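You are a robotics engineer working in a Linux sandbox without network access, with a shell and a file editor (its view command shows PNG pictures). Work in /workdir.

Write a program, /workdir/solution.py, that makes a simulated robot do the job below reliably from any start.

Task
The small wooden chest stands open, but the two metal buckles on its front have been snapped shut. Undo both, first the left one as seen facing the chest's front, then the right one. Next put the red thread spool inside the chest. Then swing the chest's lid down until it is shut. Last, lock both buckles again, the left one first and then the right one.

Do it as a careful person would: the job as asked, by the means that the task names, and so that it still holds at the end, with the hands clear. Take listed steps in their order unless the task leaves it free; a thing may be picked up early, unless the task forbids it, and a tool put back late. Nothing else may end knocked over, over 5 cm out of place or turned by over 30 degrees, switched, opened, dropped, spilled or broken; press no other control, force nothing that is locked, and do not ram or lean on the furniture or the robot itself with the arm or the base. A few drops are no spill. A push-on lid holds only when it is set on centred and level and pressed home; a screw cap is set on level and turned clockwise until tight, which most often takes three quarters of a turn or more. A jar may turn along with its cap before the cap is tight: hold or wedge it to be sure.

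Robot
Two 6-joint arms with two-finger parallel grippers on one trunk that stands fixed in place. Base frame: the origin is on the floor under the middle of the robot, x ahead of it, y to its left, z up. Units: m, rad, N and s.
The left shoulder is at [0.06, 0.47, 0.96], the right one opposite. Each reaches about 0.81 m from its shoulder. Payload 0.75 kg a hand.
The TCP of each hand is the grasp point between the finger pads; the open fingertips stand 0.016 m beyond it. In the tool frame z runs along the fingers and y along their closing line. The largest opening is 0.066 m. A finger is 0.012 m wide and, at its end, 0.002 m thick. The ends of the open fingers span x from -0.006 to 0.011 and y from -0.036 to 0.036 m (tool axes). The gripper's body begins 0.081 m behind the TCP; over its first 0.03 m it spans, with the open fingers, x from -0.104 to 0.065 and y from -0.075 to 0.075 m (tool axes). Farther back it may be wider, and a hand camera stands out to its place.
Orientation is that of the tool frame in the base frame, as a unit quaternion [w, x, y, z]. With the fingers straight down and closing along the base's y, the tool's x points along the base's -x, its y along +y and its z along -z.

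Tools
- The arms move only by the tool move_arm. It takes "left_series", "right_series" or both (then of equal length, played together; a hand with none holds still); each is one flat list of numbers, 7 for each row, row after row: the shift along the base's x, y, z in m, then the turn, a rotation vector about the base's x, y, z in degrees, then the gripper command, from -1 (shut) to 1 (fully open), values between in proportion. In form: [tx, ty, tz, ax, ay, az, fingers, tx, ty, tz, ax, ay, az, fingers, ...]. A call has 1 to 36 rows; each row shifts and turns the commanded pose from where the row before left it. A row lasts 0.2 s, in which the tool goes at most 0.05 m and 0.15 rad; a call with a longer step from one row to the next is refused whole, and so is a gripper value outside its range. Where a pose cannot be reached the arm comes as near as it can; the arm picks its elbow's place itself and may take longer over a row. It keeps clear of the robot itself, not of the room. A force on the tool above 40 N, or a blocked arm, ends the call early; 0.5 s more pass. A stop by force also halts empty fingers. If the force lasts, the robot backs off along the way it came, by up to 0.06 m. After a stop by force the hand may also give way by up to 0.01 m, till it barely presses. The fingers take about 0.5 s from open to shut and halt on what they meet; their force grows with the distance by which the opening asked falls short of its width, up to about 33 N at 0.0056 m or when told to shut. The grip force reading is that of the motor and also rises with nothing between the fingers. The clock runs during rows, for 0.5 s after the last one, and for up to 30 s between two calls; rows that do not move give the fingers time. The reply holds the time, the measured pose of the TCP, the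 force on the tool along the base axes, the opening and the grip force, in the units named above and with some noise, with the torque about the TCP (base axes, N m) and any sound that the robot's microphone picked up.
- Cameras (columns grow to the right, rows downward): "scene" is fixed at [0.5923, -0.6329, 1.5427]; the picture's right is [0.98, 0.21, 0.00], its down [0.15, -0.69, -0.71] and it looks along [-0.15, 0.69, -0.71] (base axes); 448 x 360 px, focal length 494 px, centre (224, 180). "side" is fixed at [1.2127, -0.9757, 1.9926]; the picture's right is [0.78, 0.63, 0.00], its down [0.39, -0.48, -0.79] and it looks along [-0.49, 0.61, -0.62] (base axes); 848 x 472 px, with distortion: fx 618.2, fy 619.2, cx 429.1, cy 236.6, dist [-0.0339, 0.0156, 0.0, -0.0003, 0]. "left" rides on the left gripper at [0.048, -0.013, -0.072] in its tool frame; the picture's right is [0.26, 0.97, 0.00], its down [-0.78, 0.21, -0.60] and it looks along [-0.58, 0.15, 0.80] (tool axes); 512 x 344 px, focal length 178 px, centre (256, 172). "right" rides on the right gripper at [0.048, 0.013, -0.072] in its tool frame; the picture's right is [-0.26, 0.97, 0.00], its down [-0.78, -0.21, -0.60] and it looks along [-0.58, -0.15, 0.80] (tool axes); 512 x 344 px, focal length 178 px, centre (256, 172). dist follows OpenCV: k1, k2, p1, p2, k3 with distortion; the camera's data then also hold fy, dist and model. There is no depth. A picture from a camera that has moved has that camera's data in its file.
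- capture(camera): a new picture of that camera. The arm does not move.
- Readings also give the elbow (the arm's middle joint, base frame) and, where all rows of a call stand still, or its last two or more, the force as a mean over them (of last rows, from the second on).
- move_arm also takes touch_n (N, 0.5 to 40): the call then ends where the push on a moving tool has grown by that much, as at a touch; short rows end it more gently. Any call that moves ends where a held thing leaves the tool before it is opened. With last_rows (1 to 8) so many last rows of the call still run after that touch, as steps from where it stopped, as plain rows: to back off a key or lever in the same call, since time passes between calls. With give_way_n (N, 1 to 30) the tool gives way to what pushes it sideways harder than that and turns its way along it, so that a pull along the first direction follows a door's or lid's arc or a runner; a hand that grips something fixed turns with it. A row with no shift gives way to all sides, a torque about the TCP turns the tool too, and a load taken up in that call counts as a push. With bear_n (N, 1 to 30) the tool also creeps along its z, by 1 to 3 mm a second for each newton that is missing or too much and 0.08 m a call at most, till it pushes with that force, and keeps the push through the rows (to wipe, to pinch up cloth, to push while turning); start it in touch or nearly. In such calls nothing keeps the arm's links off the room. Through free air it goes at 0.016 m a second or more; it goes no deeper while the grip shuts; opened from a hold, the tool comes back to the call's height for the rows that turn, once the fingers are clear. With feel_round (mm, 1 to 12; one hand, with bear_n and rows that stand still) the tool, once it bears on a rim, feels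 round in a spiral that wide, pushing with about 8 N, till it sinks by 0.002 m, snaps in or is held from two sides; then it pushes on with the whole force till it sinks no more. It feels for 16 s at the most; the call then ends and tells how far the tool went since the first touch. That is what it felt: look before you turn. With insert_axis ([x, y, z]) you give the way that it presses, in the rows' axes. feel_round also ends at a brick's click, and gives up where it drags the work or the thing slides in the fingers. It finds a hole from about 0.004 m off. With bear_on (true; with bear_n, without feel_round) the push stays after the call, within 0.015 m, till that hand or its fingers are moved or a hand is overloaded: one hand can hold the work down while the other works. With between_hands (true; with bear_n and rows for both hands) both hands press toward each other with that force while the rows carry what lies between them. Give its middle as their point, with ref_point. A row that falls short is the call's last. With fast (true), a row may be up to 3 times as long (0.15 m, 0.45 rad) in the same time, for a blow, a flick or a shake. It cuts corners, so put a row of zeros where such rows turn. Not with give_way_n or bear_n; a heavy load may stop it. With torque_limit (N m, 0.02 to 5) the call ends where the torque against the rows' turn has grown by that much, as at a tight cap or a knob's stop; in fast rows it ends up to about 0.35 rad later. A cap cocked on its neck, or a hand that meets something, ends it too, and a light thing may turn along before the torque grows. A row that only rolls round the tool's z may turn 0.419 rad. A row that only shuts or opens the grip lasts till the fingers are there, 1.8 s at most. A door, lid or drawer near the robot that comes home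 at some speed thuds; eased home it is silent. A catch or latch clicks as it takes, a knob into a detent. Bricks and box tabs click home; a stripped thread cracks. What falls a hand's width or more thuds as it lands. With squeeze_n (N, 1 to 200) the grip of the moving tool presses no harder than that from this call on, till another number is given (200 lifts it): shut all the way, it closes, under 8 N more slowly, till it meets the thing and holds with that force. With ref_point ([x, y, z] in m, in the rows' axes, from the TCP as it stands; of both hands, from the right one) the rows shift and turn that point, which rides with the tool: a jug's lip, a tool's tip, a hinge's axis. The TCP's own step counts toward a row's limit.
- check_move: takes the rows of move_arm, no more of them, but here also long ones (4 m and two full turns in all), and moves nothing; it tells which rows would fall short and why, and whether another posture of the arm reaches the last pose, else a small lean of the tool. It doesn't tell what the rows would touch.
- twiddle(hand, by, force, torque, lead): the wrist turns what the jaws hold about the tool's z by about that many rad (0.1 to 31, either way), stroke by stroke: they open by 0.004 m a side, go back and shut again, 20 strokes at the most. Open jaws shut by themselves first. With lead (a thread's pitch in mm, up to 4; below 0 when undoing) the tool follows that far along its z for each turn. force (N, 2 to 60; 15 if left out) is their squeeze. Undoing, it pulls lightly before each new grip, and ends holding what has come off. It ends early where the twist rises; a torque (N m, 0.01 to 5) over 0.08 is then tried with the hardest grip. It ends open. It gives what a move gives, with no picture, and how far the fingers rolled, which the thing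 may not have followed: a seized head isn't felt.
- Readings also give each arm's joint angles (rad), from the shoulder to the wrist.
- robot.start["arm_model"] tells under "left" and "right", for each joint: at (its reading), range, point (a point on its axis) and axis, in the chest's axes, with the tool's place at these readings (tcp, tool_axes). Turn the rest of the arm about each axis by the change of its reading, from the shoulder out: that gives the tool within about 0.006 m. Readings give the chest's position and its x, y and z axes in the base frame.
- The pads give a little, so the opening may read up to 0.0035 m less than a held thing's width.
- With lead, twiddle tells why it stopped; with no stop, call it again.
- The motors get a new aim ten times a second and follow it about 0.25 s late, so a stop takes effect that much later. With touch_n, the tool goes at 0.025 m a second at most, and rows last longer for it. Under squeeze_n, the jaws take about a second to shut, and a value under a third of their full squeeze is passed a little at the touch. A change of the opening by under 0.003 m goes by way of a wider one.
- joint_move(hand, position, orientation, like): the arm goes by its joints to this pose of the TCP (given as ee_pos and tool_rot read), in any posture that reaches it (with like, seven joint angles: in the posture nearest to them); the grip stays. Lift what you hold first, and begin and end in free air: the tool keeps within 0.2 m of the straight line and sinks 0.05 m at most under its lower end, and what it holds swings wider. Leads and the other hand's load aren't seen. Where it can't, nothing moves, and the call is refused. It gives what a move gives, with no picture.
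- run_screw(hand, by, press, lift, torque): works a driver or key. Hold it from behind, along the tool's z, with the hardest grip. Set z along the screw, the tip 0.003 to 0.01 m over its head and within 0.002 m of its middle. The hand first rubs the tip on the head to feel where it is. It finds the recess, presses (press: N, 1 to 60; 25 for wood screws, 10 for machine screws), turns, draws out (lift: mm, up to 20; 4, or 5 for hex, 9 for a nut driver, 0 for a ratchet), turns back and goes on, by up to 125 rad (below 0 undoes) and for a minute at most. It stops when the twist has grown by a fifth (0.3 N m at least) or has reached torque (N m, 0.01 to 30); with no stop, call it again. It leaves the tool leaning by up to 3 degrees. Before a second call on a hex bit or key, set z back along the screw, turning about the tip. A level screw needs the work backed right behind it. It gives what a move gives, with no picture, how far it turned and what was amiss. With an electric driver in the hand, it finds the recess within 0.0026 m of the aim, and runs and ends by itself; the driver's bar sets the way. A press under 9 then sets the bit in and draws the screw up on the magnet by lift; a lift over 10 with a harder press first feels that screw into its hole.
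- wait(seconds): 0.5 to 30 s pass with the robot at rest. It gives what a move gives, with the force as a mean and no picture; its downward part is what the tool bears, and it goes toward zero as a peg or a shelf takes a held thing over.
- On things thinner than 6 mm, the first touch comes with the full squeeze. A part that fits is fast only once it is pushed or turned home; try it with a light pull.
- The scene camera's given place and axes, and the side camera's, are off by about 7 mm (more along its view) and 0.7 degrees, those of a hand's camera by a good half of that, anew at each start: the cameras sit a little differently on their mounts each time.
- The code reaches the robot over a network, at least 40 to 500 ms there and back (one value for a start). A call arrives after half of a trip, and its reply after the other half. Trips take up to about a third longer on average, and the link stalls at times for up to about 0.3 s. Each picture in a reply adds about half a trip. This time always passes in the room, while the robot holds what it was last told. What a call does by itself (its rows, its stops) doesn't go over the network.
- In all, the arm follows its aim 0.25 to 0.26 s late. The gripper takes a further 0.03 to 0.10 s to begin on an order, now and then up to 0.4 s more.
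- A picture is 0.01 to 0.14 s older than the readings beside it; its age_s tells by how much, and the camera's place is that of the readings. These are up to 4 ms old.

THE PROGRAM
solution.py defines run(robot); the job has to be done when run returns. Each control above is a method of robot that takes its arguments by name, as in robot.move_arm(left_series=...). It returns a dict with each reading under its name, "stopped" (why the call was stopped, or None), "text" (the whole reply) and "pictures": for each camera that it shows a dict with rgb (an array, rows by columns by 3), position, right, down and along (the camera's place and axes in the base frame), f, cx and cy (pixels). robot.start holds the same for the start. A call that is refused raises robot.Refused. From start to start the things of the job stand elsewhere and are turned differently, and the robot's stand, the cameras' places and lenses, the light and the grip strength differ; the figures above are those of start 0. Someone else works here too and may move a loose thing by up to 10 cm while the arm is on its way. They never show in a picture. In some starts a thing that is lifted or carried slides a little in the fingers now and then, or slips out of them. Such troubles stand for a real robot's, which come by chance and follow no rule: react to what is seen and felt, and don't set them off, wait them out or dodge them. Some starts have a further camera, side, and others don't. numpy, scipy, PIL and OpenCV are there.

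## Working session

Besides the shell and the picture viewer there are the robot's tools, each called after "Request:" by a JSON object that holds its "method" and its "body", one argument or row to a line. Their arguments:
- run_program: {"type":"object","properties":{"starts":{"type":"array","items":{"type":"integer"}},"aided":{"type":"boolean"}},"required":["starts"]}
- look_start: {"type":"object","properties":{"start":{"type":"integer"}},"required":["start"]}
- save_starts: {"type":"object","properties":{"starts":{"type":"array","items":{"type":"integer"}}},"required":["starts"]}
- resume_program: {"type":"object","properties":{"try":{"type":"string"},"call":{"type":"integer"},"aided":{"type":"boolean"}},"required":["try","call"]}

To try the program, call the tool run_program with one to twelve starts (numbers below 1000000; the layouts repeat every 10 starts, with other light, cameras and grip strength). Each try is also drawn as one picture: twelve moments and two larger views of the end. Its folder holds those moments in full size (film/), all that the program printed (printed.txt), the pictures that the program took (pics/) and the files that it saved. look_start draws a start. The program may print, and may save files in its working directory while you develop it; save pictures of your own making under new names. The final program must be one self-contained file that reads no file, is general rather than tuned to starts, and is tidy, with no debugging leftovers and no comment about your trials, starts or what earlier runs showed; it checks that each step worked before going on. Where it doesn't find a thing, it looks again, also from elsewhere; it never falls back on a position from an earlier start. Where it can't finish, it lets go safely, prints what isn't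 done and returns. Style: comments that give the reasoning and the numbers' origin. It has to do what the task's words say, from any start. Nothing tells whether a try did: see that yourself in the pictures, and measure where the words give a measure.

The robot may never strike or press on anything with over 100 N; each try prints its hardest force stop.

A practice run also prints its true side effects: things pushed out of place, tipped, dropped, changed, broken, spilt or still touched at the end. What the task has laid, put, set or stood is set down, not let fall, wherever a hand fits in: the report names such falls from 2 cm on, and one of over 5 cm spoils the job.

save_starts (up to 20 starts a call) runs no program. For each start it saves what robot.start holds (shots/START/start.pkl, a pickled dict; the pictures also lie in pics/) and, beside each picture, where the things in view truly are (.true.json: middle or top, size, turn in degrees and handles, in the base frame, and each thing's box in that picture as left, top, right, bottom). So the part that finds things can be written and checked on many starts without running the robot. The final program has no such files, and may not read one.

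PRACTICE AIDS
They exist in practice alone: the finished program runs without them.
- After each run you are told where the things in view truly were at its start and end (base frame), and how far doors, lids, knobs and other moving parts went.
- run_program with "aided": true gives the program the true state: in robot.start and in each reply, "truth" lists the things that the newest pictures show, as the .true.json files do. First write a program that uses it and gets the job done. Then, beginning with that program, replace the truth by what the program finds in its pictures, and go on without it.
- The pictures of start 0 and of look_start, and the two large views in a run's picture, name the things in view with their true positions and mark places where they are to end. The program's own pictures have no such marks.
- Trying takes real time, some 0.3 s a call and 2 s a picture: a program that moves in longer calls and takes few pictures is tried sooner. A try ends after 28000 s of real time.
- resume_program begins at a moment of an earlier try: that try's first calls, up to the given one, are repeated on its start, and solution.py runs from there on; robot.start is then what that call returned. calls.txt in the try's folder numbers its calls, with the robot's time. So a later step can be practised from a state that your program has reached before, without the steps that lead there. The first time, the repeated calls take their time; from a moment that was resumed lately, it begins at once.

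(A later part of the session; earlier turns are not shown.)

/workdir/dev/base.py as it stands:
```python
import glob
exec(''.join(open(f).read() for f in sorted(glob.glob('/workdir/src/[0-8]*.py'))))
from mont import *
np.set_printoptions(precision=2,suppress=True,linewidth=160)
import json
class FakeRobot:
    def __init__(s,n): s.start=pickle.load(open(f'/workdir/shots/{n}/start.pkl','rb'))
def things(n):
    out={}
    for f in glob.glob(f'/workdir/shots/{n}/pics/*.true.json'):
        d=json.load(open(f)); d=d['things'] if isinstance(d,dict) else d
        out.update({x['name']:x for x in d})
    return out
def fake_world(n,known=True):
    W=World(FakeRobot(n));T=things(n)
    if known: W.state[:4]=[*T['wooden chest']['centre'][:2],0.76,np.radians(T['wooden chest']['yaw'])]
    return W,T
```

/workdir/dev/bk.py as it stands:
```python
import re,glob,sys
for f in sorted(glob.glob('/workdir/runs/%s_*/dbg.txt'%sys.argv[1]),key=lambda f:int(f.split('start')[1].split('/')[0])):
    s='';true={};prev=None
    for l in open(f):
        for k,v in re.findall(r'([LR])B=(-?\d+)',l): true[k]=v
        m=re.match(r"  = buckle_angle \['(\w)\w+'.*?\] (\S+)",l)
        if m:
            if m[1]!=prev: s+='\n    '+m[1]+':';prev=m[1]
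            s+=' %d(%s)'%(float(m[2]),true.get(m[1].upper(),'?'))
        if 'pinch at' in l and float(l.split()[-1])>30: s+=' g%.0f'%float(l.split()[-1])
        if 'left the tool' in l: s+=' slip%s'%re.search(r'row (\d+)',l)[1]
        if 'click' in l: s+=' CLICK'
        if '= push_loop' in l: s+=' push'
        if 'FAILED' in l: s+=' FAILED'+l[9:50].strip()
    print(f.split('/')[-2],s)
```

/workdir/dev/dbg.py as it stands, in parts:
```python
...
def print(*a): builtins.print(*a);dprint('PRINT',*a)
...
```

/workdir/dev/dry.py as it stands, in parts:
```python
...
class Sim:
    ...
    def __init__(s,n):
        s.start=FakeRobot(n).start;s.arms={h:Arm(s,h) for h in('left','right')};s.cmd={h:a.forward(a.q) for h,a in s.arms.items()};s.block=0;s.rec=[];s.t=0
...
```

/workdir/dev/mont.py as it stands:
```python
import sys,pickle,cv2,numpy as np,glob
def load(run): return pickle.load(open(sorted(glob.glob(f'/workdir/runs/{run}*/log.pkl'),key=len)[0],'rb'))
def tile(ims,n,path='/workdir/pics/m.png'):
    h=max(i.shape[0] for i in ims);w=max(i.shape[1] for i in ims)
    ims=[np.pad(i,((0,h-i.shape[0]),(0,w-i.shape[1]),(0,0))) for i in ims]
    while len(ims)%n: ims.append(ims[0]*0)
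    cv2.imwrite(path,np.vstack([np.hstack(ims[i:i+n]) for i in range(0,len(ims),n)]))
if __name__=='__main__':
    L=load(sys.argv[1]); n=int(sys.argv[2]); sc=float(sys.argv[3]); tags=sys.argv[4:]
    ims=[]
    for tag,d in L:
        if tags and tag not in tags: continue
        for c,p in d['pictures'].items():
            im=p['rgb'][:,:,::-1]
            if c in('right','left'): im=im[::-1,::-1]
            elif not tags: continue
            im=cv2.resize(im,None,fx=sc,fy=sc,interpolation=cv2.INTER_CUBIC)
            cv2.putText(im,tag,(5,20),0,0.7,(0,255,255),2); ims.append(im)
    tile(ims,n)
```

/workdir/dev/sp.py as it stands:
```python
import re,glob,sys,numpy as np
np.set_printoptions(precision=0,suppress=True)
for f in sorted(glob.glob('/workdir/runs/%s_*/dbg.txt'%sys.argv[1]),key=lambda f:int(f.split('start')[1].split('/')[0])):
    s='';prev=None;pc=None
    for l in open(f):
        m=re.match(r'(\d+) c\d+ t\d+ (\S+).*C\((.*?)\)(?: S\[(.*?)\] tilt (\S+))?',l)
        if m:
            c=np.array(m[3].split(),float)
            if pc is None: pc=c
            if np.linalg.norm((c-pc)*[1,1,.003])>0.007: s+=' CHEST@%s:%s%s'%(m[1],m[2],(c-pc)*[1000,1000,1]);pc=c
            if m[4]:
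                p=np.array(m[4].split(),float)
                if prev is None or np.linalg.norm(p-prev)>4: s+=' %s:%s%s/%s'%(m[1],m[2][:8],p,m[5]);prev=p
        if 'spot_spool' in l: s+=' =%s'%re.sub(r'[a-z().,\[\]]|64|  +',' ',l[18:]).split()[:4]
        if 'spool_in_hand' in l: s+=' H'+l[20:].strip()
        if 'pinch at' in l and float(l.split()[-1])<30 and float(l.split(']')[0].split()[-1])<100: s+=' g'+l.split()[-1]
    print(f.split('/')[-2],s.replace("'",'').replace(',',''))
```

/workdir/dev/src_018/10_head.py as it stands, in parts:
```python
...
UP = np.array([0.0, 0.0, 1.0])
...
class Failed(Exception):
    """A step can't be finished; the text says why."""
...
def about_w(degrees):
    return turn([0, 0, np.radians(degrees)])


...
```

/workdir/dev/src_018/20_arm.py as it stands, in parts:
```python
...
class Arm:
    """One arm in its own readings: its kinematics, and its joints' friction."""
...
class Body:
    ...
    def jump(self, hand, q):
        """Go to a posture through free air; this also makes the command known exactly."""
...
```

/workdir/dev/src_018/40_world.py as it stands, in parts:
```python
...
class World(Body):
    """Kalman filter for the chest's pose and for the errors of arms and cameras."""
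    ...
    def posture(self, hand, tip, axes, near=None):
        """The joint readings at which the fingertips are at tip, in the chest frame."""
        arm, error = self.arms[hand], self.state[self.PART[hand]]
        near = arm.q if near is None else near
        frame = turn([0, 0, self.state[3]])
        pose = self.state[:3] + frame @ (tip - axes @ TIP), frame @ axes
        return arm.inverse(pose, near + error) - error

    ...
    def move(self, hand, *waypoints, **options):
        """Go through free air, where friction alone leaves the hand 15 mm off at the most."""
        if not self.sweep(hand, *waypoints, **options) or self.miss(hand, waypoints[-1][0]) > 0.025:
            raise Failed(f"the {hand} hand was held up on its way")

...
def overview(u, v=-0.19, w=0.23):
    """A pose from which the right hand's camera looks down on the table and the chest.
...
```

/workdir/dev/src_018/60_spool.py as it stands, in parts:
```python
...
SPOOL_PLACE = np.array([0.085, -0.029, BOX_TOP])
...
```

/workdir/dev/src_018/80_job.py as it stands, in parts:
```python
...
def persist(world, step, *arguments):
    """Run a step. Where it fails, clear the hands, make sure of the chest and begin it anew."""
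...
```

```bash
cd /workdir && cat src/60_spool.py
```

```text
# ---------------------------------------------------------------- the spool

# The spool stays upright if the hand keeps its dip. At 37 degrees the arm reaches the
# box without being stretched, and the front rim fits in behind the fingers by 10 mm.
SPOOL_PITCH = 37
SPOOL_PLACE = np.array([0.085, -0.029, BOX_TOP])
CARRY_HEIGHT = RIM + 0.02       # of the spool's foot
# The open hand's outermost points, in tool axes from the fingertips: tips, rail, housing.
HAND_OUTLINE = np.array([(x, side * y, z) for side in (-1, 1) for x, y, z in
                         ((-0.005, 0.037, 0.001), (0, 0.075, -0.097), (-0.107, 0.02, -0.097))])


def find_spool(world):
    """Centre and axis of the spool from the first view that shows it, or None."""
    for place in ((0,), (-0.13,), (0.13,), (-0.08, -0.11, 0.25)):
        world.move("right", overview(*place))
        world.settle("right")
        for name in ["right"] + world.fixed_cameras:
            seen = spot_spool(world.look(name))
            if seen:
                return seen[1:]
    return None


def spool_grip(world, centre, axis):
    """The hand's pose for the spool: its upper part, 8 mm in from the fingers' ends."""
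    if axis[2]:
        pitch, above, square, swings = SPOOL_PITCH, 0.012, 0, range(10, 61, 10)
    else:
        # Lying, it is taken across or end to end, and more steeply to keep off the table.
        pitch, above, swings = 52, 0.005, (10, 20)
        square = (np.degrees(np.arctan2(axis[1], axis[0])) + 45) % 90 - 45
    best, best_merit = None, 0.0
    for yaw in [square] + [square + side * swing for swing in swings for side in (-1, 1)]:
        axes = tool_axes(pitch, yaw)
        tip = centre + above * UP + 0.008 * axes[:, 2]
        try:
            lift = world.postures("right", [(tip + h * UP, axes) for h in np.arange(0.18, -0.01, -0.03)])
        except OutOfReach:
            continue
        # With its wrist straight the arm can't follow a line, so a bend of 0.25 rad is
        # sought, and 6 mm between the hand and the chest with the handles on its ends.
        outline = np.abs(tip + HAND_OUTLINE @ axes.T)[:, :2]
        room = (outline - [HALF_U + 0.015, HALF_V]).max(1).min()
        merit = min(1.0, np.abs(lift)[:, 4].min() / 0.25, room / 0.006)
        if merit > best_merit:
            best, best_merit = (tip, axes), merit
    if best is None:
        raise OutOfReach("the right hand can't get at the spool")
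    return best


def pick_spool(world, centre, axis):
    """Close in on the spool, looking again until it is where it was last seen, and grip it."""
    world.aim_fingers("right", MAX_GAP)
    for _ in range(5):
        tip, axes = spool_grip(world, centre, axis)
        before = tip - 0.055 * axes[:, 2]
        # From above, so that the hand passes over the chest's corners and the spool itself.
        above = np.r_[before[:2], max(before[2], world.tip("right")[0][2] - 0.06)]
        world.move("right", (above, axes), (before, axes), squeeze_n=FULL_SQUEEZE)
        seen = spot_spool(world.look("right"))
        if not seen:
            raise Failed("the spool isn't where it was seen")
        moved = np.linalg.norm(seen[1] - centre)
        centre, axis = seen[1:]
        if moved < 0.012:
            break
        world.move("right", (before + 0.08 * UP, axes))
    else:
        raise Failed("the spool doesn't stand still")
    world.reach("right", spool_grip(world, centre, axis))
    # Across, the spool is 25 mm wide; end to end, 43.
    if not 0.018 < world.grip("right", 0) < 0.048:
        raise Failed("the fingers missed the spool")
    tip, axes = world.tip("right")
    centre_held, axis_held = np.array([centre - tip, axis]) @ axes
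    # The fingers centre the spool between them, and square it to their pads.
    axis_held = [0, 1, 0] if world.arms["right"].gap > 0.036 else unit(axis_held * [1, 0, 1])
    world.held = np.array([centre_held * [1, 0, 1], axis_held])
    world.spool_from = centre * [1, 1, 0]


def spool_in_hand(world):
    """See how far the spool has slid down between the pads."""
    picture = world.look("right")
    tip, axes = world.tip("right")
    centre, axis = world.held @ axes.T
    red = np.any([np.zeros_like(picture.covered), *red_blobs(picture)], axis=0)
    match, slide = max((overlap(thread_mask(picture, tip + centre - slide * UP, axis), red), slide)
                       for slide in np.arange(0, 0.02, 0.001))
    if match > 0.5:
        world.held[0] -= slide * UP @ axes


def holding_over(world, foot, axes):
    """The hand's pose that has the lowest point of the held spool at foot."""
    centre, axis = world.held @ axes.T
    height = SPOOL_HALF * abs(axis[2]) + SPOOL_RADIUS * np.hypot(*axis[:2])
    return foot + height * UP - centre, axes


def set_spool_down(world, foot):
    """Carry the spool over the rim to where its foot is to stand, and let go there."""
    tip, picked = world.tip("right")
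    axes = tool_axes(SPOOL_PITCH)
    high = holding_over(world, np.r_[foot[:2], CARRY_HEIGHT], axes)
    world.move("right", (np.r_[tip[:2], high[0][2]], picked))
    world.settle("right")
    world.move("right", high)
    spool_in_hand(world)
    # Lower than 24 mm over the box, the fingers' roots would come down on the rim.
    place = np.maximum(holding_over(world, foot, axes)[0], [-1, -1, foot[2] + 0.024])
    world.move("right", (place + 0.012 * UP, axes), step=0.01)
    if not world.holds_spool():
        raise Failed("the spool has slipped out")
    world.sweep("right", (place - 0.001 * UP, axes), step=0.004)
    world.grip("right", 0.06)
    world.held = None
    world.move("right", (place - 0.03 * axes[:, 2] + 0.03 * UP, axes), step=0.012)


def stow_spool(world):
    """Stand the spool on the box inside the chest, and see that it is there."""
    for _ in range(3):
        if world.holds_spool():
            set_spool_down(world, SPOOL_PLACE)
        seen = find_spool(world)
        if seen is None:
            raise Failed("the spool isn't to be seen")
        if over_chest(seen[0]):
            return
        pick_spool(world, *seen)
    raise Failed("the spool doesn't stay in the chest")
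```

```bash
cd /workdir && cat src/70_lid.py src/80_job.py dev/dbg.py
```

```text
# ---------------------------------------------------------------- the lid

# Two stiff straps hang from the lid's front corners. Left to themselves they land on
# the side walls and prop the lid at 32 degrees, or on the buckles' pads at 16. So
# the left hand tips the lid only to 44. From there the right hand lowers it by the
# right strap, while the left hand holds the left strap away from the front.
STRAP_PIVOT = np.array([0.0, -0.0908, 0.146])       # on the shut lid
STRAP_SKEW = 0.19       # the right strap's hinge is askew: it swings this much along u
STRAP_HOLD = 0.06       # from the pivot to where the right hand pinches
PROPPED, HANDOVER = 32.0, 44.0


def lid_angle(world):
    """The lid's angle. One view alone can take the lid's top edge for its lower one."""
    world.move("right", ((0.10, -0.22, 0.22), tool_axes(42)))
    world.settle("right")
    world.lid = None
    angles = np.arange(0, LID_OPEN + 1)
    scores = sum(lid_scores(world.look(name), angles) for name in ("right", "scene"))
    angle = angles[scores.argmax()]
    # It is seen to within 3 degrees; past its balance at 74 it rests on its stop.
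    world.lid = 0.0 if angle <= 3 else LID_OPEN if angle > 85 else angle
    return world.lid


def around_lid(angle, radius, depth=0.019):
    """The left hand's pose around the lid's left end, this far from the hinge."""
    tip = (-HALF_U + depth, LID_HINGE[1] - radius, RIM + LID_HEIGHT / 2)
    return on_lid(tip, angle), about_u(-angle) @ tool_axes(0, -90, 90)


def take_lid(world):
    """Put the left fingers loosely around the lid's end; returns how far from the hinge."""
    lid = world.lid
    # At 65 mm they stay below the strap. A low lid leaves the 34 mm that the lower
    # finger needs only farther out.
    radius = max(0.065, 0.034 / np.sin(np.radians(lid)))
    if radius > 0.15:
        raise Failed("the lid stands ajar")
    world.jump("left", world.posture("left", np.array([-0.30, 0, 0.30]), tool_axes(60, -90)))
    world.locate("left")
    tip, axes = around_lid(lid, radius)
    beside = np.array([-0.26, min(0.04, tip[1]), 0.24])
    world.jump("left", world.posture("left", beside, axes, near=ELBOW_BENT))
    world.move("left", around_lid(lid, radius, depth=-0.027))
    world.look("left")
    if world.reach("left", (tip, axes)) > 0.01:
        raise Failed("the left hand doesn't get to the lid")
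    world.grip("left", LID_HEIGHT + 0.007)
    return radius


def swing_lid(world, start, end, radius):
    """Take the lid from one angle to another between the left fingers."""
    world.lid = None
    # In the loose grip, the lid hangs 9 mm lower than the hand.
    angles = np.linspace(start, end + np.degrees(0.009 / radius), 9)
    if not world.sweep("left", *[around_lid(angle, radius) for angle in angles]):
        raise Failed("the lid doesn't swing")


def on_right_strap(lid, swing, pitch, depth=0.010):
    """The right hand's pose on its strap, which is swung outwards by swing degrees."""
    bend = np.radians(lid - swing)
    along = np.array([STRAP_SKEW * np.sin(bend), np.sin(bend), -np.cos(bend)])
    axes = tool_axes(pitch)
    point = on_lid(STRAP_PIVOT + [BUCKLE_U["right"], 0, 0] + STRAP_HOLD * along, lid)
    return point + depth * axes[:, 2], axes


def behind_left_strap(lid, ahead=0.028, below=0.045, u=-0.166):
    """The left fingertips' pose behind their strap, but never close to the front wall."""
    _, v, w = on_lid(STRAP_PIVOT, lid)
    return np.array([u, max(v - ahead, -0.106), max(w - below, 0.125)]), tool_axes(20, -90)


def take_right_strap(world):
    """Pinch the right strap by its edges and swing it out, clear of the front rim."""
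    hanging = -5
    for _ in range(3):
        lid = lid_angle(world)
        if not PROPPED + 2 < lid < HANDOVER + 12:
            raise Failed("the lid hasn't followed the left hand")
        world.aim_fingers("right", 0.05)
        before = on_right_strap(lid, hanging, 30, depth=-0.04)
        world.move("right", before, squeeze_n=FULL_SQUEEZE)
        world.look("right")
        world.reach("right", on_right_strap(lid, hanging, 30))
        # The strap is 26 mm wide, and a light pinch lets it turn in the pads.
        if 0.02 < world.grip("right", 0, squeeze_n=8) < 0.031:
            poses = [on_right_strap(lid, hanging + (35 - hanging) * t, 30 + 12 * t)
                     for t in np.linspace(0, 1, 7)[1:]]
            if world.sweep("right", *poses) and world.arms["right"].gap > 0.018:
                return
        world.grip("right", 0.05)
        world.sweep("right", before)
    raise Failed("the right strap can't be gripped")


def take_left_strap(world, lid):
    """Let go of the lid, and sweep the left strap outwards from behind with shut fingers."""
    world.grip("left", 0.05)
    tip, axes = world.tip("left")
    world.move("left", (tip - [0.04, 0, 0], axes))
    world.aim_fingers("left", 0)
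    world.move("left", behind_left_strap(lid, -0.03, 0.07, u=-0.21))
    world.move("left", behind_left_strap(lid, -0.03, 0.07), step=0.012)
    world.sweep("left", behind_left_strap(lid), step=0.012)


def lower_lid(world, lid):
    """Ease the lid shut by its right strap, with the left one held out till it passes its pad."""
    world.lid = None
    # The strap slides a little in the pinch, so the lid can be home from 10 degrees on.
    for start, end, step in ((lid, 28, 2), (28, 14, 2), (14, 7, 0.5)):
        angles = np.linspace(start, end, int((start - end) / step) + 2)[1:]
        right = [on_right_strap(angle, min(35, 20 + angle / 2), 42) for angle in angles]
        left = [behind_left_strap(angle) for angle in angles]
        went = world.follow({"right": world.postures("right", right),
                             "left": world.postures("left", left)})
        if not went or world.miss("right", right[-1][0]) > 0.02:
            raise Failed("the lid is caught on its way down")
    world.sweep("left", behind_left_strap(7, u=-0.215), step=0.012)
    world.sweep("right", on_right_strap(0, 20, 42), step=0.0006)


def shut_lid(world):
    """Shut the lid, be it wide open or propped on a strap, and see that it is shut."""
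    if lid_angle(world) > 0:
        lid, radius = world.lid, take_lid(world)
        swing_lid(world, lid, HANDOVER, radius)
        try:
            take_right_strap(world)
        except Failed:
            swing_lid(world, HANDOVER, PROPPED - 4, radius)     # so that it doesn't fall
            raise
        take_left_strap(world, world.lid)
        lower_lid(world, world.lid)
        clear_hands(world)
        world.spread = world.doubt(0.003)
        if lid_angle(world) > 0:
            raise Failed("the lid stands ajar")


# ---------------------------------------------------------------- the job

ATTEMPTS = 4
# High in front of the trunk: each hand by its shoulder, or where it has the table in view.
HOME = {"left": (0.28, 0.45, 1.17), "right": (0.28, -0.45, 1.17)}
LOOKOUT = (0.26, -0.13, 1.18)


def park(world, hand, position=None):
    """Take a hand to a place in the base frame, fingers down."""
    pose = np.array(position or HOME[hand]), np.diag([-1.0, 1, -1])
    world.jump(hand, world.arms[hand].inverse(pose, HOME_POSTURE))


def withdraw(world, hand):
    """Draw a hand back along its fingers and up over the rim. Only the spool stays held."""
    arm = world.arms[hand]
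    keeps_grip = hand == "right" and world.holds_spool()
    if arm.grip == -1 and arm.gap > 0.01 and not keeps_grip:
        world.grip(hand, 0.05)
    tip, axes = world.tip(hand)
    back = tip - 0.04 * axes[:, 2]
    world.sweep(hand, (back, axes))
    if not keeps_grip:
        world.aim_fingers(hand, MAX_GAP)
    world.sweep(hand, (np.r_[back[:2], max(back[2], 0.22)], axes), squeeze_n=FULL_SQUEEZE)


def clear_hands(world):
    for hand in ("right", "left"):
        if world.tip(hand)[0][2] < 0.3:     # higher up, it is in free air already
            withdraw(world, hand)
    park(world, "left")


def find_chest(world):
    """Search each camera's picture for the chest, and check a find from close by."""
    for name in (world.fixed_cameras + ["right"]) * 2:
        if name == "right":
            park(world, "right", LOOKOUT)
        if world.search(name):
            world.jump("right", world.posture("right", *overview(-0.05)))
            if world.look("right").fits:
                return
        park(world, "right")        # it may have been in the way
    raise Failed("the chest isn't to be seen")


def persist(world, step, *arguments):
    """Run a step. Where it fails, clear the hands, make sure of the chest and begin it anew."""
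    for attempt in range(1, ATTEMPTS + 1):
        try:
            if attempt > 1:
                clear_hands(world)
                world.jump("right", world.posture("right", *overview(-0.05)))
                world.spread = world.doubt(0.003)
                if not world.look("right").fits:
                    find_chest(world)
            return step(world, *arguments)
        except Failed:
            if attempt == ATTEMPTS:
                raise


STEPS = {"undo the left buckle": (swing_buckle, "left", UNDONE),
         "undo the right buckle": (swing_buckle, "right", UNDONE),
         "put the spool in the chest": (stow_spool,),
         "shut the lid": (shut_lid,),
         "lock the left buckle": (swing_buckle, "left", LOCKED),
         "lock the right buckle": (swing_buckle, "right", LOCKED)}


def run(robot):
    world, to_do = World(robot), list(STEPS)
    try:
        park(world, "left")
        find_chest(world)
        try:
            while to_do:
                persist(world, *STEPS[to_do[0]])
                to_do.pop(0)
        finally:
            if world.holds_spool():
                set_spool_down(world, world.spool_from)
            clear_hands(world)
    except Failed as failure:
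        print(f"Stopped: {failure}.")
    print("Not done: " + ", ".join(to_do) + "." if to_do else "The job is done.")



# ---- development aids
import pickle, sys, traceback, time, builtins
np.set_printoptions(precision=1,suppress=True,linewidth=200)
LOG=[];_F=open('dbg.txt','w')
def dprint(*a): builtins.print(*a,file=_F);_F.flush()
def print(*a): builtins.print(*a);dprint('PRINT',*a)
def _truth(rep):
    t=rep.get('truth') or []
    if isinstance(t,dict): t=t['things']
    return {x['name']:x for x in t}
_SKIP=('look','locate','capture','accept','call','play','follow','sweep','move','reach','g','<genexpr>','<listcomp>','grip','jump','<lambda>','settle')
def _where():
    f=sys._getframe(2)
    while f:
        if f.f_code.co_name not in _SKIP: return f.f_code.co_name
        f=f.f_back
_call=Body.call
def call(self,control,**a):
    try: r=_call(self,control,**a)
    except Failed as e:
        dprint('   !!',control,e); raise
    self.last=r; self.ncall=getattr(self,'ncall',0)+1; self.t=r.get('time_s',getattr(self,'t',0))
    odd=[l for l in r.get('text','').split('\n') if l.strip() and not any(l.startswith(p) for p in ('time_s','left_','right_','chest ','truth','right joints allow','left joints allow'))]
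    if control!='capture' and (r['stopped'] or odd): dprint('   !',self.ncall,control,_where(),'t',r['time_s'],str(odd)[:300])
    return r
Body.call=call
_follow=Body.follow
def follow(self,postures,**o):
    q0={h:self.arms[h].q for h in postures};n=getattr(self,'ncall',0)
    r=_follow(self,postures,**o)
    for h,ps in postures.items():
        a=self.arms[h];q=a.q;a.q=ps[-1];want=self.tip(h)[0];a.q=q;tip=self.tip(h)[0]
        dprint('   > c%d %s %s to %s miss %s | dq %s err %s lag %s F %s gap %.1f'%(self.ncall,_where(),h[0],want*1000,(tip-want)*1000,np.round((ps[-1]-q0[h])*1000).astype(int),np.round((q-ps[-1])*1000).astype(int),np.round(a.lag*1000).astype(int),np.round(self.last[h+'_wrist_force']).astype(int),a.gap*1000))
    return r
Body.follow=follow
_capture=World.capture
def capture(self,name):
    p=_capture(self,name);T=_truth(self.last)
    ang=' '.join(''.join(w[0] for w in k.replace('chest ','').split()).upper()+'=%.0f'%v['now'] for k,v in sorted(T.items()) if 'buckle' in k or k=='chest lid' or 'strap' in k)
    d=dict(pictures=self.last['pictures'],truth=T,pose=p.pose,covered=p.covered,found=0,state=self.state.copy(),mounts=dict(self.mounts),q={h:a.q for h,a in self.arms.items()},gap={h:a.gap for h,a in self.arms.items()},lid=self.lid,tip={h:self.tip(h) for h in self.arms},where=_where())
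    LOG.append((str(len(LOG)),d))
    s='%d c%d t%.0f %s %s'%(len(LOG)-1,self.ncall,self.t,d['where'],name)
    if name in self.arms: s+=' tip %s gap %.1f'%(self.tip(name)[0]*1000,self.arms[name].gap*1000)
    if 'wooden chest' in T:
        c=T['wooden chest'];s+=' | '+ang+' C(%.3f %.3f %.0f)'%(*c['centre'][:2],c['yaw'])
        if 'thread spool' in T: s+=' S%s tilt %s'%(in_frame((np.array(T['thread spool']['centre']),np.eye(3)),np.r_[c['centre'][:2],.76,np.radians(c['yaw'])])[0]*1000,T['thread spool'].get('tilt'))
    dprint(s);return p
World.capture=capture
_fit=World.fit
def fit(self,*a):
    r=_fit(self,*a);self.scores=getattr(self,'scores',[])+['%.2f'%r[0]];return r
World.fit=fit
_accept=World.accept
def accept(self,name,p,fit):
    before=self.tip(name)[0] if name in self.arms else p.pose[0]
    _accept(self,name,p,fit);d=LOG[-1][1];d.update(pose=p.pose,found=fit[0],state=self.state.copy(),tip={h:self.tip(h) for h in self.arms})
    dprint('      fit %.2f'%fit[0],((self.tip(name)[0] if name in self.arms else p.pose[0])-before)*1000,*(self.scores if len(self.scores)==2 else []));self.scores=[];return p
World.accept=accept
def _trace(n):
    f=globals().get(n)
    def g(*a,**k):
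        r=f(*a,**k);dprint('  =',n,[x if isinstance(x,str) else round(float(x),3) for x in a if isinstance(x,(str,float,int))],r if not isinstance(r,tuple) else [np.round(np.array(x)*1000) for x in r]);return r
    globals()[n]=g
for _n in ('buckle_angle','lid_angle','spot_spool','pull_loop','push_loop',): _trace(_n)
_sih=spool_in_hand
def spool_in_hand(world):
    h=world.held.copy();_sih(world);dprint('  = spool_in_hand slide %.0f'%(np.linalg.norm(world.held[0]-h[0])*1000))
_grip=Body.grip
def grip(self,hand,gap,**o):
    r=_grip(self,hand,gap,**o)
    if gap==0: dprint('      pinch at',self.tip(hand)[0]*1000,'gap %.1f'%(r*1000))
    return r
Body.grip=grip
_init=Failed.__init__
def _finit(self,*a):
    Exception.__init__(self,*a)
    if 'spool_grip' not in [f.name for f in traceback.extract_stack()]: dprint('   FAILED',*a,[f.name for f in traceback.extract_stack()[-6:-1]])
Failed.__init__=_finit
_run=run
def run(robot):
    t=time.process_time()
    try: _run(robot)
    except Exception as e: traceback.print_exc(file=_F);print('EXC',repr(e))
    finally: pickle.dump(LOG,open('log.pkl','wb'));dprint('cpu %.0f'%(time.process_time()-t))
```

```bash
cd /workdir && cat dev/dry.py dev/ed.py dev/sm.sh; ls dev; grep -n " S\[" runs/018_start25/dbg.txt | awk '{print $1,$2,$3,$4,$5, $(NF-5),$(NF-4),$(NF-3),$(NF-2)}' | head -40
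```

```text
# kinematic dry run of the whole job over all layouts, with vision replaced by the truth
from base import *
import traceback,sys
class Sim:
    class Refused(Exception): pass
    def __init__(s,n):
        s.start=FakeRobot(n).start;s.arms={h:Arm(s,h) for h in('left','right')};s.cmd={h:a.forward(a.q) for h,a in s.arms.items()};s.block=0;s.rec=[];s.t=0
    def reply(s):
        r=dict(stopped=None,pictures=s.start['pictures'])
        for h,a in s.arms.items():
            r[h+'_finger_gap']=a.gap;r[h+'_joint angles']=np.insert(a.q,2,0);r[h+'_ee_pos']=a.forward(a.q)[0]
        return r
    def note(s,h):
        f=sys._getframe();names=[]
        while f: names.append(f.f_code.co_name);f=f.f_back
        s.rec.append((h,[n for n in names if n in('swing_buckle','stow_spool','take_lid','swing_lid','take_right_strap','take_left_strap','lower_lid')][:1],s.arms[h].q.copy()))
    def move_arm(s,**k):
        for h,a in s.arms.items():
            if h+'_series' not in k: continue
            rows=np.array(k[h+'_series']).reshape(-1,7);assert len(rows)<=36;s.t+=0.2*len(rows)+0.5
            for r in rows:
                assert abs(r[6])<=1
                s.cmd[h]=shifted(s.cmd[h],np.r_[r[:3],np.radians(r[3:6])]);a.q=a.inverse(s.cmd[h],a.q);s.note(h)
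            a.gap=(r[6]+1)/2*MAX_GAP
            if a.gap==0 and h=='right':
                f=sys._getframe();names=[]
                while f: names.append(f.f_code.co_name);f=f.f_back
                a.gap=0.0365 if 'pull_loop' in names else 0.026
        return s.reply()
    def joint_move(s,hand,position,orientation,like):
        a=s.arms[hand];a.q=np.array(like)[Arm.JOINTS];s.cmd[hand]=a.forward(a.q);s.note(hand);return s.reply()
    def capture(s,camera): return s.reply()
Arm.BANDS={h:b*0 for h,b in Arm.BANDS.items()}
class P: fits=True
World.look=World.capture=lambda s,n:P
def search(s,n): s.state[:4]=FR;return True
World.search=search
def buckle_angle(world,side):
    axes=tool_axes(48)
    for height in (0.13, 0.075): world.move("right", ((BUCKLE_U[side], -0.138, height), axes))
    world.clicks+=ANG[0]==170
    return ANG.pop(0)
def spot_spool(p): return (1,SP.pop(0),UP)
def lid_angle(world,low=0,high=100):
    world.move("right", ((0.10, -0.22, 0.22), tool_axes(42)));world.lid=LA.pop(0);return world.lid
import base
def spool_in_hand(w): pass
for _f in (buckle_angle,spot_spool,lid_angle,spool_in_hand): setattr(base,_f.__name__,_f)
_fi=Failed.__init__
def _f2(self,*a):
    Exception.__init__(self,*a);st=[f.name for f in traceback.extract_stack()]
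    if 'spool_grip' not in st: print('FAILED',a,st[-6:-1])
Failed.__init__=_f2
if __name__=="__main__":
  for n in (0,1,2,3,4,8):
    T=things(n);FR=np.r_[T['wooden chest']['centre'][:2],0.76,np.radians(T['wooden chest']['yaw'])]
    c=in_frame((np.array(T['thread spool']['centre']),np.eye(3)),FR)[0];SP=[c,c,SPOOL_PLACE,SPOOL_PLACE];ANG=[170,110,2]*2+[2,115,170]*2;LA=[float(sys.argv[1]) if len(sys.argv)>1 else 95,44,0]
    R=Sim(n)
    try: run(R)
    except Exception: print(n,traceback.format_exc()[-300:])
    out={}
    for h,w,q in R.rec: out.setdefault((h[0],*w),[]).append(q)
    print(n,'%.0fs'%R.t,' | '.join('%s e%.2f w%.2f l%.2f'%(':'.join(k),np.min(v,0)[2],np.abs(v).min(0)[4],min((np.array(v)-R.arms['left'].limits[:,0]).min(),(R.arms['left'].limits[:,1]-np.array(v)).min())) for k,v in out.items() if len(k)>1))
def sub(f,a,b,n=1):
    f='/workdir/'+f;s=open(f).read(); assert s.count(a)==n or (n==0 and a in s),(f,a,s.count(a)); open(f,'w').write(s.replace(a,b))
def between(f,a,b,new):
    f='/workdir/'+f;s=open(f).read();i=s.index(a);j=s.index(b,i) if b else len(s);open(f,'w').write(s[:i]+new+s[j:])
#!/bin/bash
cd /workdir; python3 dev/bk.py $1; python3 dev/sp.py $1 | sed 's/H_*hand right tip[^H]*Hide/slide/g'; grep -H -E 'FAILED|thud|!!|force|blocked' runs/$1_*/dbg.txt | sed 's/runs.//; s/.dbg.txt//' | cut -c1-170
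grep -H -E '^ +fit .*\] [0-9.]+ [0-9.]+$' runs/$1_*/dbg.txt | awk '{a=$(NF-1);b=$NF; if (b>a+0.1 || (a<0.6&&b<0.6)) print}' | sed 's/runs.//; s/.dbg.txt//' | head -20
a2.py
a3.py
arm1.py
b1.py
b2.py
base.py
bk.py
bs.py
cv.py
dbg.py
dbg_old.py
dry.py
e1.py
e2.py
e3.py
e4.py
e5.py
e6.py
e7.py
e8.py
e9.py
ed.py
f1.pkl
f1.py
f2.pkl
f2.py
f3.pkl
f3.py
fr.py
fr2.py
fr3.py
fr4.py
fr5.py
g1.py
g2.py
h1.py
h2.py
k2.py
kin.py
la.py
lib0.py
mk.sh
mont.py
ov.py
pn.py
q1.py
s2.py
sm.sh
sp.py
src_014
src_018
src_old
t1.py
trk.py
v1.py
v10.py
v2.py
v3.py
v4.py
v5.py
v6.py
v7.py
v8.py
v9.py
vis0.py
x1.py
x2.py
z1.py
z2.py
z3.py
z4.py
z5.py
z6.py
z7.py
z8.py
1:0 c2 t1 search scene S[-125.2 -129.4 21. ]
3:1 c4 t10 find_chest right S[-125.2 -129.4 21. ]
7:2 c7 t14 buckle_angle right S[-125.2 -129.4 21. ]
10:3 c9 t16 buckle_angle right S[-125.2 -129.4 21. ]
14:4 c11 t18 line_up right S[-125.2 -129.4 21. ]
22:5 c18 t28 buckle_angle right S[-125.2 -129.4 21. ]
25:6 c20 t30 buckle_angle right S[-125.2 -129.4 21. ]
29:7 c22 t32 line_up right S[-125.2 -129.4 21. ]
36:8 c28 t40 buckle_angle right S[-125.9 -130.1 21. ]
39:9 c30 t42 buckle_angle right S[-125.9 -130.1 21. ]
45:10 c34 t51 buckle_angle right S[-125.9 -130.1 21. ]
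48:11 c36 t53 buckle_angle right S[-125.9 -130.1 21. ]
52:12 c38 t54 line_up right S[-125.9 -130.1 21. ]
60:13 c45 t64 buckle_angle right S[-125.9 -130.1 21. ]
63:14 c47 t66 buckle_angle right S[-125.9 -130.1 21. ]
67:15 c49 t69 line_up right S[-125.9 -130.1 21. ]
74:16 c55 t77 buckle_angle right S[-125.9 -130.1 21. ]
77:17 c57 t79 buckle_angle right S[-125.9 -130.1 21. ]
82:18 c60 t84 find_spool right S[-125.9 -130.1 21. ]
86:19 c62 t88 pick_spool right -60.1 -119.5 21. ]
91:20 c65 t92 pick_spool right -46.7 -117.4 21. ]
96:21 c68 t97 pick_spool right -46.7 -117.4 21. ]
104:22 c74 t106 spool_in_hand right 79.9 -31.8 183. ]
111:23 c80 t115 find_spool right 85.6 -34.6 133. ]
115:24 c82 t118 lid_angle right 85.6 -34.6 133. ]
117:25 c83 t118 lid_angle scene 85.6 -34.6 133. ]
120:26 c85 t123 take_lid left 85.6 -34.6 133. ]
123:27 c88 t129 take_lid left 85.6 -34.6 133. ]
128:28 c93 t136 lid_angle right 85.6 -34.6 133. ]
130:29 c94 t136 lid_angle scene 85.6 -34.6 133. ]
134:30 c96 t142 take_right_strap right 85.6 -34.6 133. ]
157:31 c118 t189 lid_angle right 87. -34.6 133. ]
159:32 c119 t189 lid_angle scene 87. -34.6 133. ]
164:33 c122 t198 buckle_angle right 87. -34.6 133. ]
167:34 c124 t200 buckle_angle right 87. -34.6 133. ]
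171:35 c126 t202 line_up right 87. -34.6 133. ]
179:36 c133 t213 buckle_angle right 87. -34.6 133. ]
182:37 c135 t215 buckle_angle right 87. -34.6 133. ]
186:38 c137 t217 line_up right 87. -34.6 133. ]
194:39 c143 t225 buckle_angle right 87. -34.6 133. ]
```

```bash
cd /workdir && grep -n -B12 -A14 "FAILED" runs/018_start29/dbg.txt | cut -c1-230 | head -70
```

```text
78-      fit 0.85 [-0.  -0.2 -1.7]
79-  = buckle_angle ['right'] 7.0
80-   > c58 swing_buckle r to [ 166.5 -190.   230. ] miss [ 1.3 -1.5  2.5] | dq [  -9 -260 -245 -630  601  640] err [-3 -7  3 -1 -1 -3] lag [ 3 49 16  4 -3 -4] F [  0   0 -10] gap 65.4
81-   > c59 find_spool r to [  -0. -190.  230.] miss [ 1.6 -1.   3.9] | dq [ 383 -168  245 -193 -138  443] err [ -4 -10   2   2  -1  -9] lag [-2 49 -4  4  6 -4] F [16 12  2] gap 65.4
82-18 c60 t86 find_spool right tip [   1.6 -191.   233.9] gap 65.4 | L=95 LB=5 LLS=88 RB=6 RLS=88 C(0.565 -0.029 -45) S[ -73.5 -132.9   21. ] tilt 0
83-      fit 0.79 [-2.   0.7  2.5]
84-  = spot_spool [] [np.float64(630.0), array([ -68., -154.,   14.]), array([-259.,  966.,    0.])]
85-   > c61 pick_spool r to [ -56.1 -180.5   56. ] miss [-0.6 -1.3  0.8] | dq [    0   296   318  1023  -501 -1360] err [  3  -5   3 -21  -1  18] lag [-2  4 -4 -4  6  4] F [3 2 5] gap 65.4
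86-19 c62 t90 pick_spool right tip [ -56.7 -181.8   56.8] gap 65.4 | L=95 LB=5 LLS=88 RB=6 RLS=88 C(0.565 -0.029 -45) S[ -73.5 -132.9   21. ] tilt 0
87-      fit 0.83 [ 2.7 -1.4 -2.1]
88-  = spot_spool [] [np.float64(936.0), array([ -75., -133.,   22.]), array([   0.,    0., 1000.])]
89-   > c63 pick_spool r to [ -56.1 -180.5  136. ] miss [-0.1  0.2  4.5] | dq [  -1 -166  -72 -367  157  404] err [ 0 -9 -3 -8  6  8] lag [-2 49 16  4 -3 -4] F [ -2   0 -10] gap 65.4
90:   FAILED the right arm can't reach [ 0.4 -0.1  0.9] ['move', 'sweep', 'postures', 'posture', 'inverse']
91-   > c64 withdraw r to [ -45.8 -202.7  172. ] miss [ 1.  -0.9  4.4] | dq [ -36 -112   39  -52   76   40] err [ -1 -12   1 -12   2   7] lag [ 3 49 -4  4 -3 -4] F [13 10 -4] gap 65.4
92-   > c65 withdraw r to [ -45.8 -202.7  220. ] miss [ 1.2 -1.3  4.7] | dq [   1  -52  -91 -100  125  135] err [ -2 -14   5  -1  -3  -2] lag [ 3 49 16  4 -3 -4] F [ 0  1 -9] gap 65.4
93-20 c68 t97 persist right tip [ -49.2 -194.1  223.1] gap 65.4 | L=95 LB=5 LLS=88 RB=6 RLS=88 C(0.565 -0.029 -45) S[ -73.5 -132.9   21. ] tilt 0
94-      fit 0.80 [ 1.8 -0.8  1.6]
95-   > c69 find_spool r to [  -0. -190.  230.] miss [-0.6 -1.4 -0.1] | dq [-118   10  -25   64    0 -135] err [ 0 -3  4  1  2 -4] lag [ 3  4 16 -4 -3  4] F [-13 -10  -4] gap 65.4
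96-21 c70 t99 find_spool right tip [  -0.6 -191.4  229.9] gap 65.4 | L=95 LB=5 LLS=88 RB=6 RLS=88 C(0.565 -0.029 -45) S[ -73.5 -132.9   21. ] tilt 0
97-      fit 0.78 [-0.1  0.2  0.6]
98-  = spot_spool [] [np.float64(875.0), array([ -75., -136.,   22.]), array([   0.,    0., 1000.])]
99-   > c71 pick_spool r to [ -81.5 -172.9   61.8] miss [-2.  -0.3  1.4] | dq [  308   299   476 -2437  -453  2789] err [ 2 -5  0  4 -8 -4] lag [-2  4 -4  4 -3 -4] F [2 4 4] gap 65.4
100-22 c72 t103 pick_spool right tip [ -83.5 -173.2   63.2] gap 65.4 | L=95 LB=5 LLS=88 RB=6 RLS=88 C(0.565 -0.029 -45) S[ -73.5 -132.9   21. ] tilt 0
101-      fit 0.77 [ 1.  -3.2 -3. ]
102-  = spot_spool [] [np.float64(924.0), array([ -72., -132.,   22.]), array([   0.,    0., 1000.])]
103-   > c73 pick_spool r to [ -70.6 -125.2   28.7] miss [-0.6 -0.3  0.3] | dq [ -51  185 -202  -70  -17   40] err [ 0 -2  0 -2 -6  6] lag [ 3  4 16  4  6 -4] F [-9 -9  7] gap 65.4
104-      pinch at [ -70.8 -124.4   28.8] gap 23.5
```

```bash
cd /workdir/dev && cat base.py | head -40; cat > dg.py <<'E'
# dry grid test of the spool step
from dry import *
import dry,base,collections
from multiprocessing import Pool
ERR=[]
def _f3(self,*a):
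    Exception.__init__(self,*a);st=[f.name for f in traceback.extract_stack()]
    if 'spool_grip' not in st and 'grip_merit' not in st: ERR.append([n for n in st if n in('find_spool','pick_spool','set_spool_down','move_arm','withdraw','persist')][-2:])
Failed.__init__=_f3
def one(job):
    n,c,ax,first=job
    T=things(n);FR=np.r_[T['wooden chest']['centre'][:2],0.76,np.radians(T['wooden chest']['yaw'])]
    R=Sim(n);w=World(R);w.state[:4]=FR
    w.jump('right',w.posture('right',*overview(-0.05)));w.move('right',overview(0.1665))
    st=dict(c=c,ax=ax,first=first);ERR.clear()
    def spot(p):
        if st['first'] is not None: f=st['first'];st['first']=None;return (1,*f)
        return (1,st['c'],st['ax'])
    base.spot_spool=spot
    sd=set_spool_down
    def sd2(world,foot): sd(world,foot);st['c']=SPOOL_PLACE;st['ax']=UP
    base.set_spool_down=sd2
    try: persist(w,stow_spool);ok=True
    except Failed as e: ok=False
    q=np.array([r[2] for r in R.rec if r[1]==['stow_spool']])
    return ok,list(ERR),np.abs(np.diff(q,axis=0)).max() if len(q)>1 else 0
if __name__=="__main__":
    mode=sys.argv[1];rng=np.random.default_rng(0);jobs=[]
    for n in (0,1,3,8):
        for u in np.arange(-0.21,0.25,0.03):
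            for v in (-0.19,-0.16,-0.13,-0.11):
                lying=mode=='lying';ax=about_w(rng.uniform(0,180))@[1,0,0] if lying else UP
                c=np.array([u,v,0.014 if lying else 0.0215]);first=None
                if mode=='moved':
                    f=c+[rng.uniform(-.1,.1),rng.uniform(-.03,.03),0];f[1]=np.clip(f[1],-0.18,-0.12);first=(f,UP if rng.random()<.7 else about_w(rng.uniform(0,180))@[1,0,0])
                jobs.append((n,c,ax,first))
    res=Pool(2).map(one,jobs)
    for n in (0,1,3,8):
        print('layout',n)
        for v in (-0.11,-0.13,-0.16,-0.19):
            print('  %.2f '%v+' '.join(('.' if not r[1] else str(min(9,len(r[1])))) if r[0] else 'X' for j,r in zip(jobs,res) if j[0]==n and j[1][1]==v)+'   '+' '.join('%d'%min(9,r[2]*5) for j,r in zip(jobs,res) if j[0]==n and j[1][1]==v))
    print(collections.Counter(tuple(e) for r in res for e in r[1]))
E
export OMP_NUM_THREADS=1; time python3 dg.py plain; python3 dg.py moved; python3 dg.py lying; python3 -c "
from base import *
a=Arm(FakeRobot(0),'right');print(a.limits)"
```

```text
import glob
exec(''.join(open(f).read() for f in sorted(glob.glob('/workdir/src/[0-8]*.py'))))
from mont import *
np.set_printoptions(precision=2,suppress=True,linewidth=160)
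import json
class FakeRobot:
    def __init__(s,n): s.start=pickle.load(open(f'/workdir/shots/{n}/start.pkl','rb'))
def things(n):
    out={}
    for f in glob.glob(f'/workdir/shots/{n}/pics/*.true.json'):
        d=json.load(open(f)); d=d['things'] if isinstance(d,dict) else d
        out.update({x['name']:x for x in d})
    return out
def fake_world(n,known=True):
    W=World(FakeRobot(n));T=things(n)
    if known: W.state[:4]=[*T['wooden chest']['centre'][:2],0.76,np.radians(T['wooden chest']['yaw'])]
    return W,T
layout 0
  -0.11 . . . . . . . . . . . . . . . .   1 2 1 2 3 3 3 2 2 2 2 1 1 1 0 0
  -0.13 . . . . . . . . . . . . . . . .   1 2 1 2 3 2 2 2 2 2 2 2 1 1 0 0
  -0.16 . . . . . . . . . . . . . . . .   1 2 2 2 3 2 2 3 2 2 2 2 1 1 1 0
  -0.19 . . . . . . . . . . . . . . . .   1 2 3 2 3 2 2 3 2 3 2 2 1 1 1 0
layout 1
  -0.11 . . . . . . . . . . . . . . . .   1 1 1 2 2 3 2 2 2 2 1 1 1 1 0 0
  -0.13 . . . . . . . . . . . . . . . .   1 1 1 2 3 2 2 2 2 2 1 1 1 1 0 0
  -0.16 . . . . . . . . . . . . . . . .   1 2 1 2 3 2 2 3 2 2 3 2 1 1 1 0
  -0.19 . . . . . . . . . . . . . . . .   1 2 2 2 3 2 2 3 2 2 3 2 1 1 1 0
layout 3
  -0.11 . . . . . . . . . . . . . . . .   0 1 1 1 1 2 2 2 2 3 2 2 1 1 1 0
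  -0.13 . . . . . . . . . . . . . . . .   0 1 1 1 1 2 2 2 1 1 3 2 1 1 1 1
  -0.16 . . . . . . . . . . . . . . . .   1 1 1 2 3 2 2 3 1 2 3 2 1 2 1 1
  -0.19 . . . . . . . . . . . . . . . .   1 1 1 2 3 2 2 3 2 2 3 2 2 2 1 1
layout 8
  -0.11 . . . . . . . . . . . . . . . .   0 1 1 1 2 2 2 2 3 4 3 2 1 1 1 1
  -0.13 . . . . . . . . . . . . . . . .   0 1 1 1 2 2 2 2 2 2 3 2 2 2 1 1
  -0.16 . . . . . . . . . . . . . . . .   1 1 1 1 2 3 2 2 3 2 3 2 2 2 1 1
  -0.19 . . . . . . . . . . . . . . . .   1 1 1 2 2 3 2 2 3 2 3 3 2 2 1 1
Counter()
layout 0
  -0.11 . . . . . 1 X . . . . . . . . .   1 3 2 2 1 9 1 2 1 1 2 3 2 2 0 1
  -0.13 . . . . . . X . . . . X . . . .   2 1 2 6 2 4 4 1 2 1 2 2 2 2 1 0
  -0.16 . . . . . 1 . . . . . . . . . .   2 1 2 2 2 9 2 2 1 2 2 1 1 0 1 1
  -0.19 . . . . 1 . 1 . . . . . 1 . . .   2 2 2 2 6 2 7 3 1 3 2 1 7 0 1 0
layout 1
  -0.11 . . . . . 1 . . . . . . . . . .   1 1 1 2 2 8 2 2 2 2 2 1 0 1 0 0
  -0.13 . . . . . . . . 1 . . . . . . .   1 1 1 2 2 1 2 2 6 3 2 1 1 1 1 0
  -0.16 . . . . . . . 1 . . . . . . . .   1 1 2 2 3 3 7 9 2 3 2 1 0 0 1 0
  -0.19 . . . . . . . 1 . . X . . . . .   2 2 3 2 2 3 2 9 2 1 2 1 3 0 0 1
layout 3
  -0.11 . . . . . . . . . . 1 . 1 . . .   1 1 1 2 2 2 2 2 5 1 7 1 7 2 0 1
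  -0.13 . . . . . . . . 1 1 1 . . . . .   1 1 0 1 2 2 1 2 9 9 7 6 4 2 1 1
  -0.16 . . . . . . . . . . 1 . . . . .   0 1 2 2 2 1 2 2 2 1 7 1 2 3 1 0
  -0.19 . . . . . . X . . . 1 . . . . .   1 2 2 2 2 2 2 8 1 2 9 1 2 1 2 8
layout 8
  -0.11 . . . . . . . . . 1 . . . . . .   0 0 1 2 1 1 5 2 3 8 5 3 3 1 1 0
  -0.13 . . . . . . . . . . 1 . . . . .   0 1 1 2 2 3 9 2 2 2 4 1 1 2 2 1
  -0.16 . . . . . 1 . . 1 . 1 1 . . . .   6 1 1 1 1 8 2 3 9 2 8 8 2 2 1 1
  -0.19 . . . . . . . . 1 . 1 1 . . . 1   1 2 1 1 1 2 2 3 7 1 9 4 2 1 2 5
Counter({('persist', 'pick_spool'): 26, ('persist',): 15, ('persist', 'find_spool'): 3, ('persist', 'set_spool_down'): 2})
layout 0
  -0.11 . X X X X X X X X X X X X X . .   0 0 0 0 0 0 0 0 0 0 0 0 0 0 0 0
  -0.13 . . . . . . . . . . . . . . . .   0 0 1 0 1 0 1 0 1 1 1 1 1 1 1 0
  -0.16 . . . . . . . . . . . . . . . .   1 1 0 1 0 1 1 0 0 1 1 1 1 0 1 0
  -0.19 . . . . . . . . . . . . . . . .   0 1 1 1 1 1 1 0 1 1 1 1 0 0 0 0
layout 1
  -0.11 . X X X X X X X X X X X X X . X   1 0 0 0 0 0 0 0 0 0 0 0 0 0 0 0
  -0.13 . . . . . . . . . . . . . . . .   0 0 0 0 1 0 1 1 1 1 0 0 0 0 0 0
  -0.16 . . . . . . . . . . . . . . . .   0 0 0 0 1 0 0 1 1 0 0 1 0 0 0 0
  -0.19 . . . . . . . . . . . . . . . .   1 0 0 0 1 1 1 1 1 1 1 0 1 0 0 0
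layout 3
  -0.11 . X X X X X X X X X X X X X . .   0 0 0 0 0 0 0 0 0 0 0 0 0 0 0 0
  -0.13 . . . . . . . . . . . . . . . .   0 1 0 1 0 0 1 1 0 1 1 0 0 1 0 1
  -0.16 . . . . . . . . . . . . . . . .   1 0 0 0 1 1 0 1 1 1 1 1 0 1 1 0
  -0.19 . . . . . . . . . . . . . . . .   0 1 1 0 1 1 0 1 1 1 1 1 1 0 1 0
layout 8
  -0.11 . X X X X X X X X X X X X X . .   0 0 0 0 0 0 0 0 0 0 0 0 0 0 0 0
  -0.13 . . . . . . . . . . . . . . . .   0 0 0 1 0 0 1 1 1 1 1 1 1 1 1 0
  -0.16 . . . . . . . . . . . . . . . .   0 2 0 0 0 1 1 1 1 1 1 1 1 1 1 1
  -0.19 . . . . . . . . . . . . . . . .   0 0 1 0 1 1 1 1 1 1 1 1 1 1 0 0
Counter()
[[-3.05  3.05]
 [-1.82  1.22]
 [ 0.03  3.11]
 [-3.05  3.05]
 [-1.83  2.2 ]
 [-3.05  3.05]]
real	3m10.275s
user	6m4.397s
sys	0m2.494s
```

```bash
cd /workdir && for f in runs/018_*/dbg.txt; do grep "= spot_spool" $f | sed 's/.*float64(\([0-9]*\).0), array(\[\([^]]*\)\]).*/\1(\2)/; s/ //g; s/\.//g' | tr '\n' ' '; echo; done; ls runs/018_start29/ runs/018_start29/pics | head -30; cat dev/x2.py | head -40; cat dev/ov.py
```

```text
960(-58,-121,22) 915(-55,-118,22) 853(92,-24,130) 
957(48,-137,22) 930(45,-134,21) 920(92,-21,130) 
894(8,-120,22) 903(7,-117,21) 872(92,-23,130) 
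=spot_spool[]None 818(-54,-177,21) 967(-50,-177,22) 858(94,-22,123) 
917(-56,-126,22) 916(-52,-123,22) 773(93,-23,130) 
884(-127,-133,22) 908(-56,-117,22) 894(-43,-115,22) 894(-43,-115,22) 862(130,82,62) 
935(57,-124,22) 922(55,-121,22) 909(89,-22,130) 
910(118,-136,22) 943(115,-133,22) 875(92,-21,130) 
912(-33,-130,22) 901(-31,-127,22) 891(93,-22,130) 
630(-68,-154,14) 936(-75,-133,22) 875(-75,-136,22) 924(-72,-132,22) 841(94,-23,130) 
runs/018_start29/:
calls.txt
dbg.txt
film
film.png
log.pkl
pics
printed.txt
solution.py

runs/018_start29/pics:
000_left.json
000_left.png
000_right.json
000_right.png
000_scene.json
000_scene.png
000_side.json
000_side.png
002_scene.json
002_scene.png
005_right.json
005_right.png
008_right.json
008_right.png
011_right.json
011_right.png
013_right.json
013_right.png
022_right.json


_sweep=World.sweep
def sweep(self,hand,*wp,step=0.025,**o):
    if _where()=='lower_lid' and hand=='right':
        start=self.tip(hand)[0];self.capture('scene');dprint('   TRUE',{k:v['now'] for k,v in _truth(self.last).items() if 'lid' in k and 'now' in v})
        for t in np.linspace(0,1,9)[1:]:
            _sweep(self,hand,(start+(wp[0][0]-start)*t,wp[0][1]),step=step);self.capture('scene');dprint('   TRUE',{k:v['now'] for k,v in _truth(self.last).items() if 'lid' in k and 'now' in v})
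        raise KeyError
    if _where()=='lower_lid': self.capture('scene');dprint('   TRUE',{k:v['now'] for k,v in _truth(self.last).items() if 'lid' in k and 'now' in v})
    return _sweep(self,hand,*wp,step=step,**o)
World.sweep=sweep
# overlay of fitted model: ov.py RUN ncols scale tags
from base import *
import sys
L=dict(load(sys.argv[1]));n=int(sys.argv[2]);sc=float(sys.argv[3]);ims=[]
for tag in sys.argv[4:]:
    d=L[tag];c=list(d['pictures'])[0];p=Picture(d['pictures'][c]);p.covered=d['covered']
    im=cv2.resize(p.rgb[:,:,::-1],None,fx=sc,fy=sc,interpolation=cv2.INTER_CUBIC)
    for a,b,_ in chest_shape(d['lid']).pieces(p,d['pose'],12):
        x=(p.project(d['pose'],[(a+b)/2])[0]+0.5)*sc-0.5;cv2.circle(im,tuple(np.round(x).astype(int).tolist()),1,(0,255,0),-1)
    if c in('right','left'): im=im[::-1,::-1].copy()
    cv2.putText(im,'%s %.2f'%(tag,d['found']),(5,20),0,0.7,(0,255,255),2);ims.append(im)
tile(ims,n)
```

```bash
cd /workdir/dev && python3 ov.py 018_start25 2 1.3 23 26 18 19
```

```text
(no output)
```

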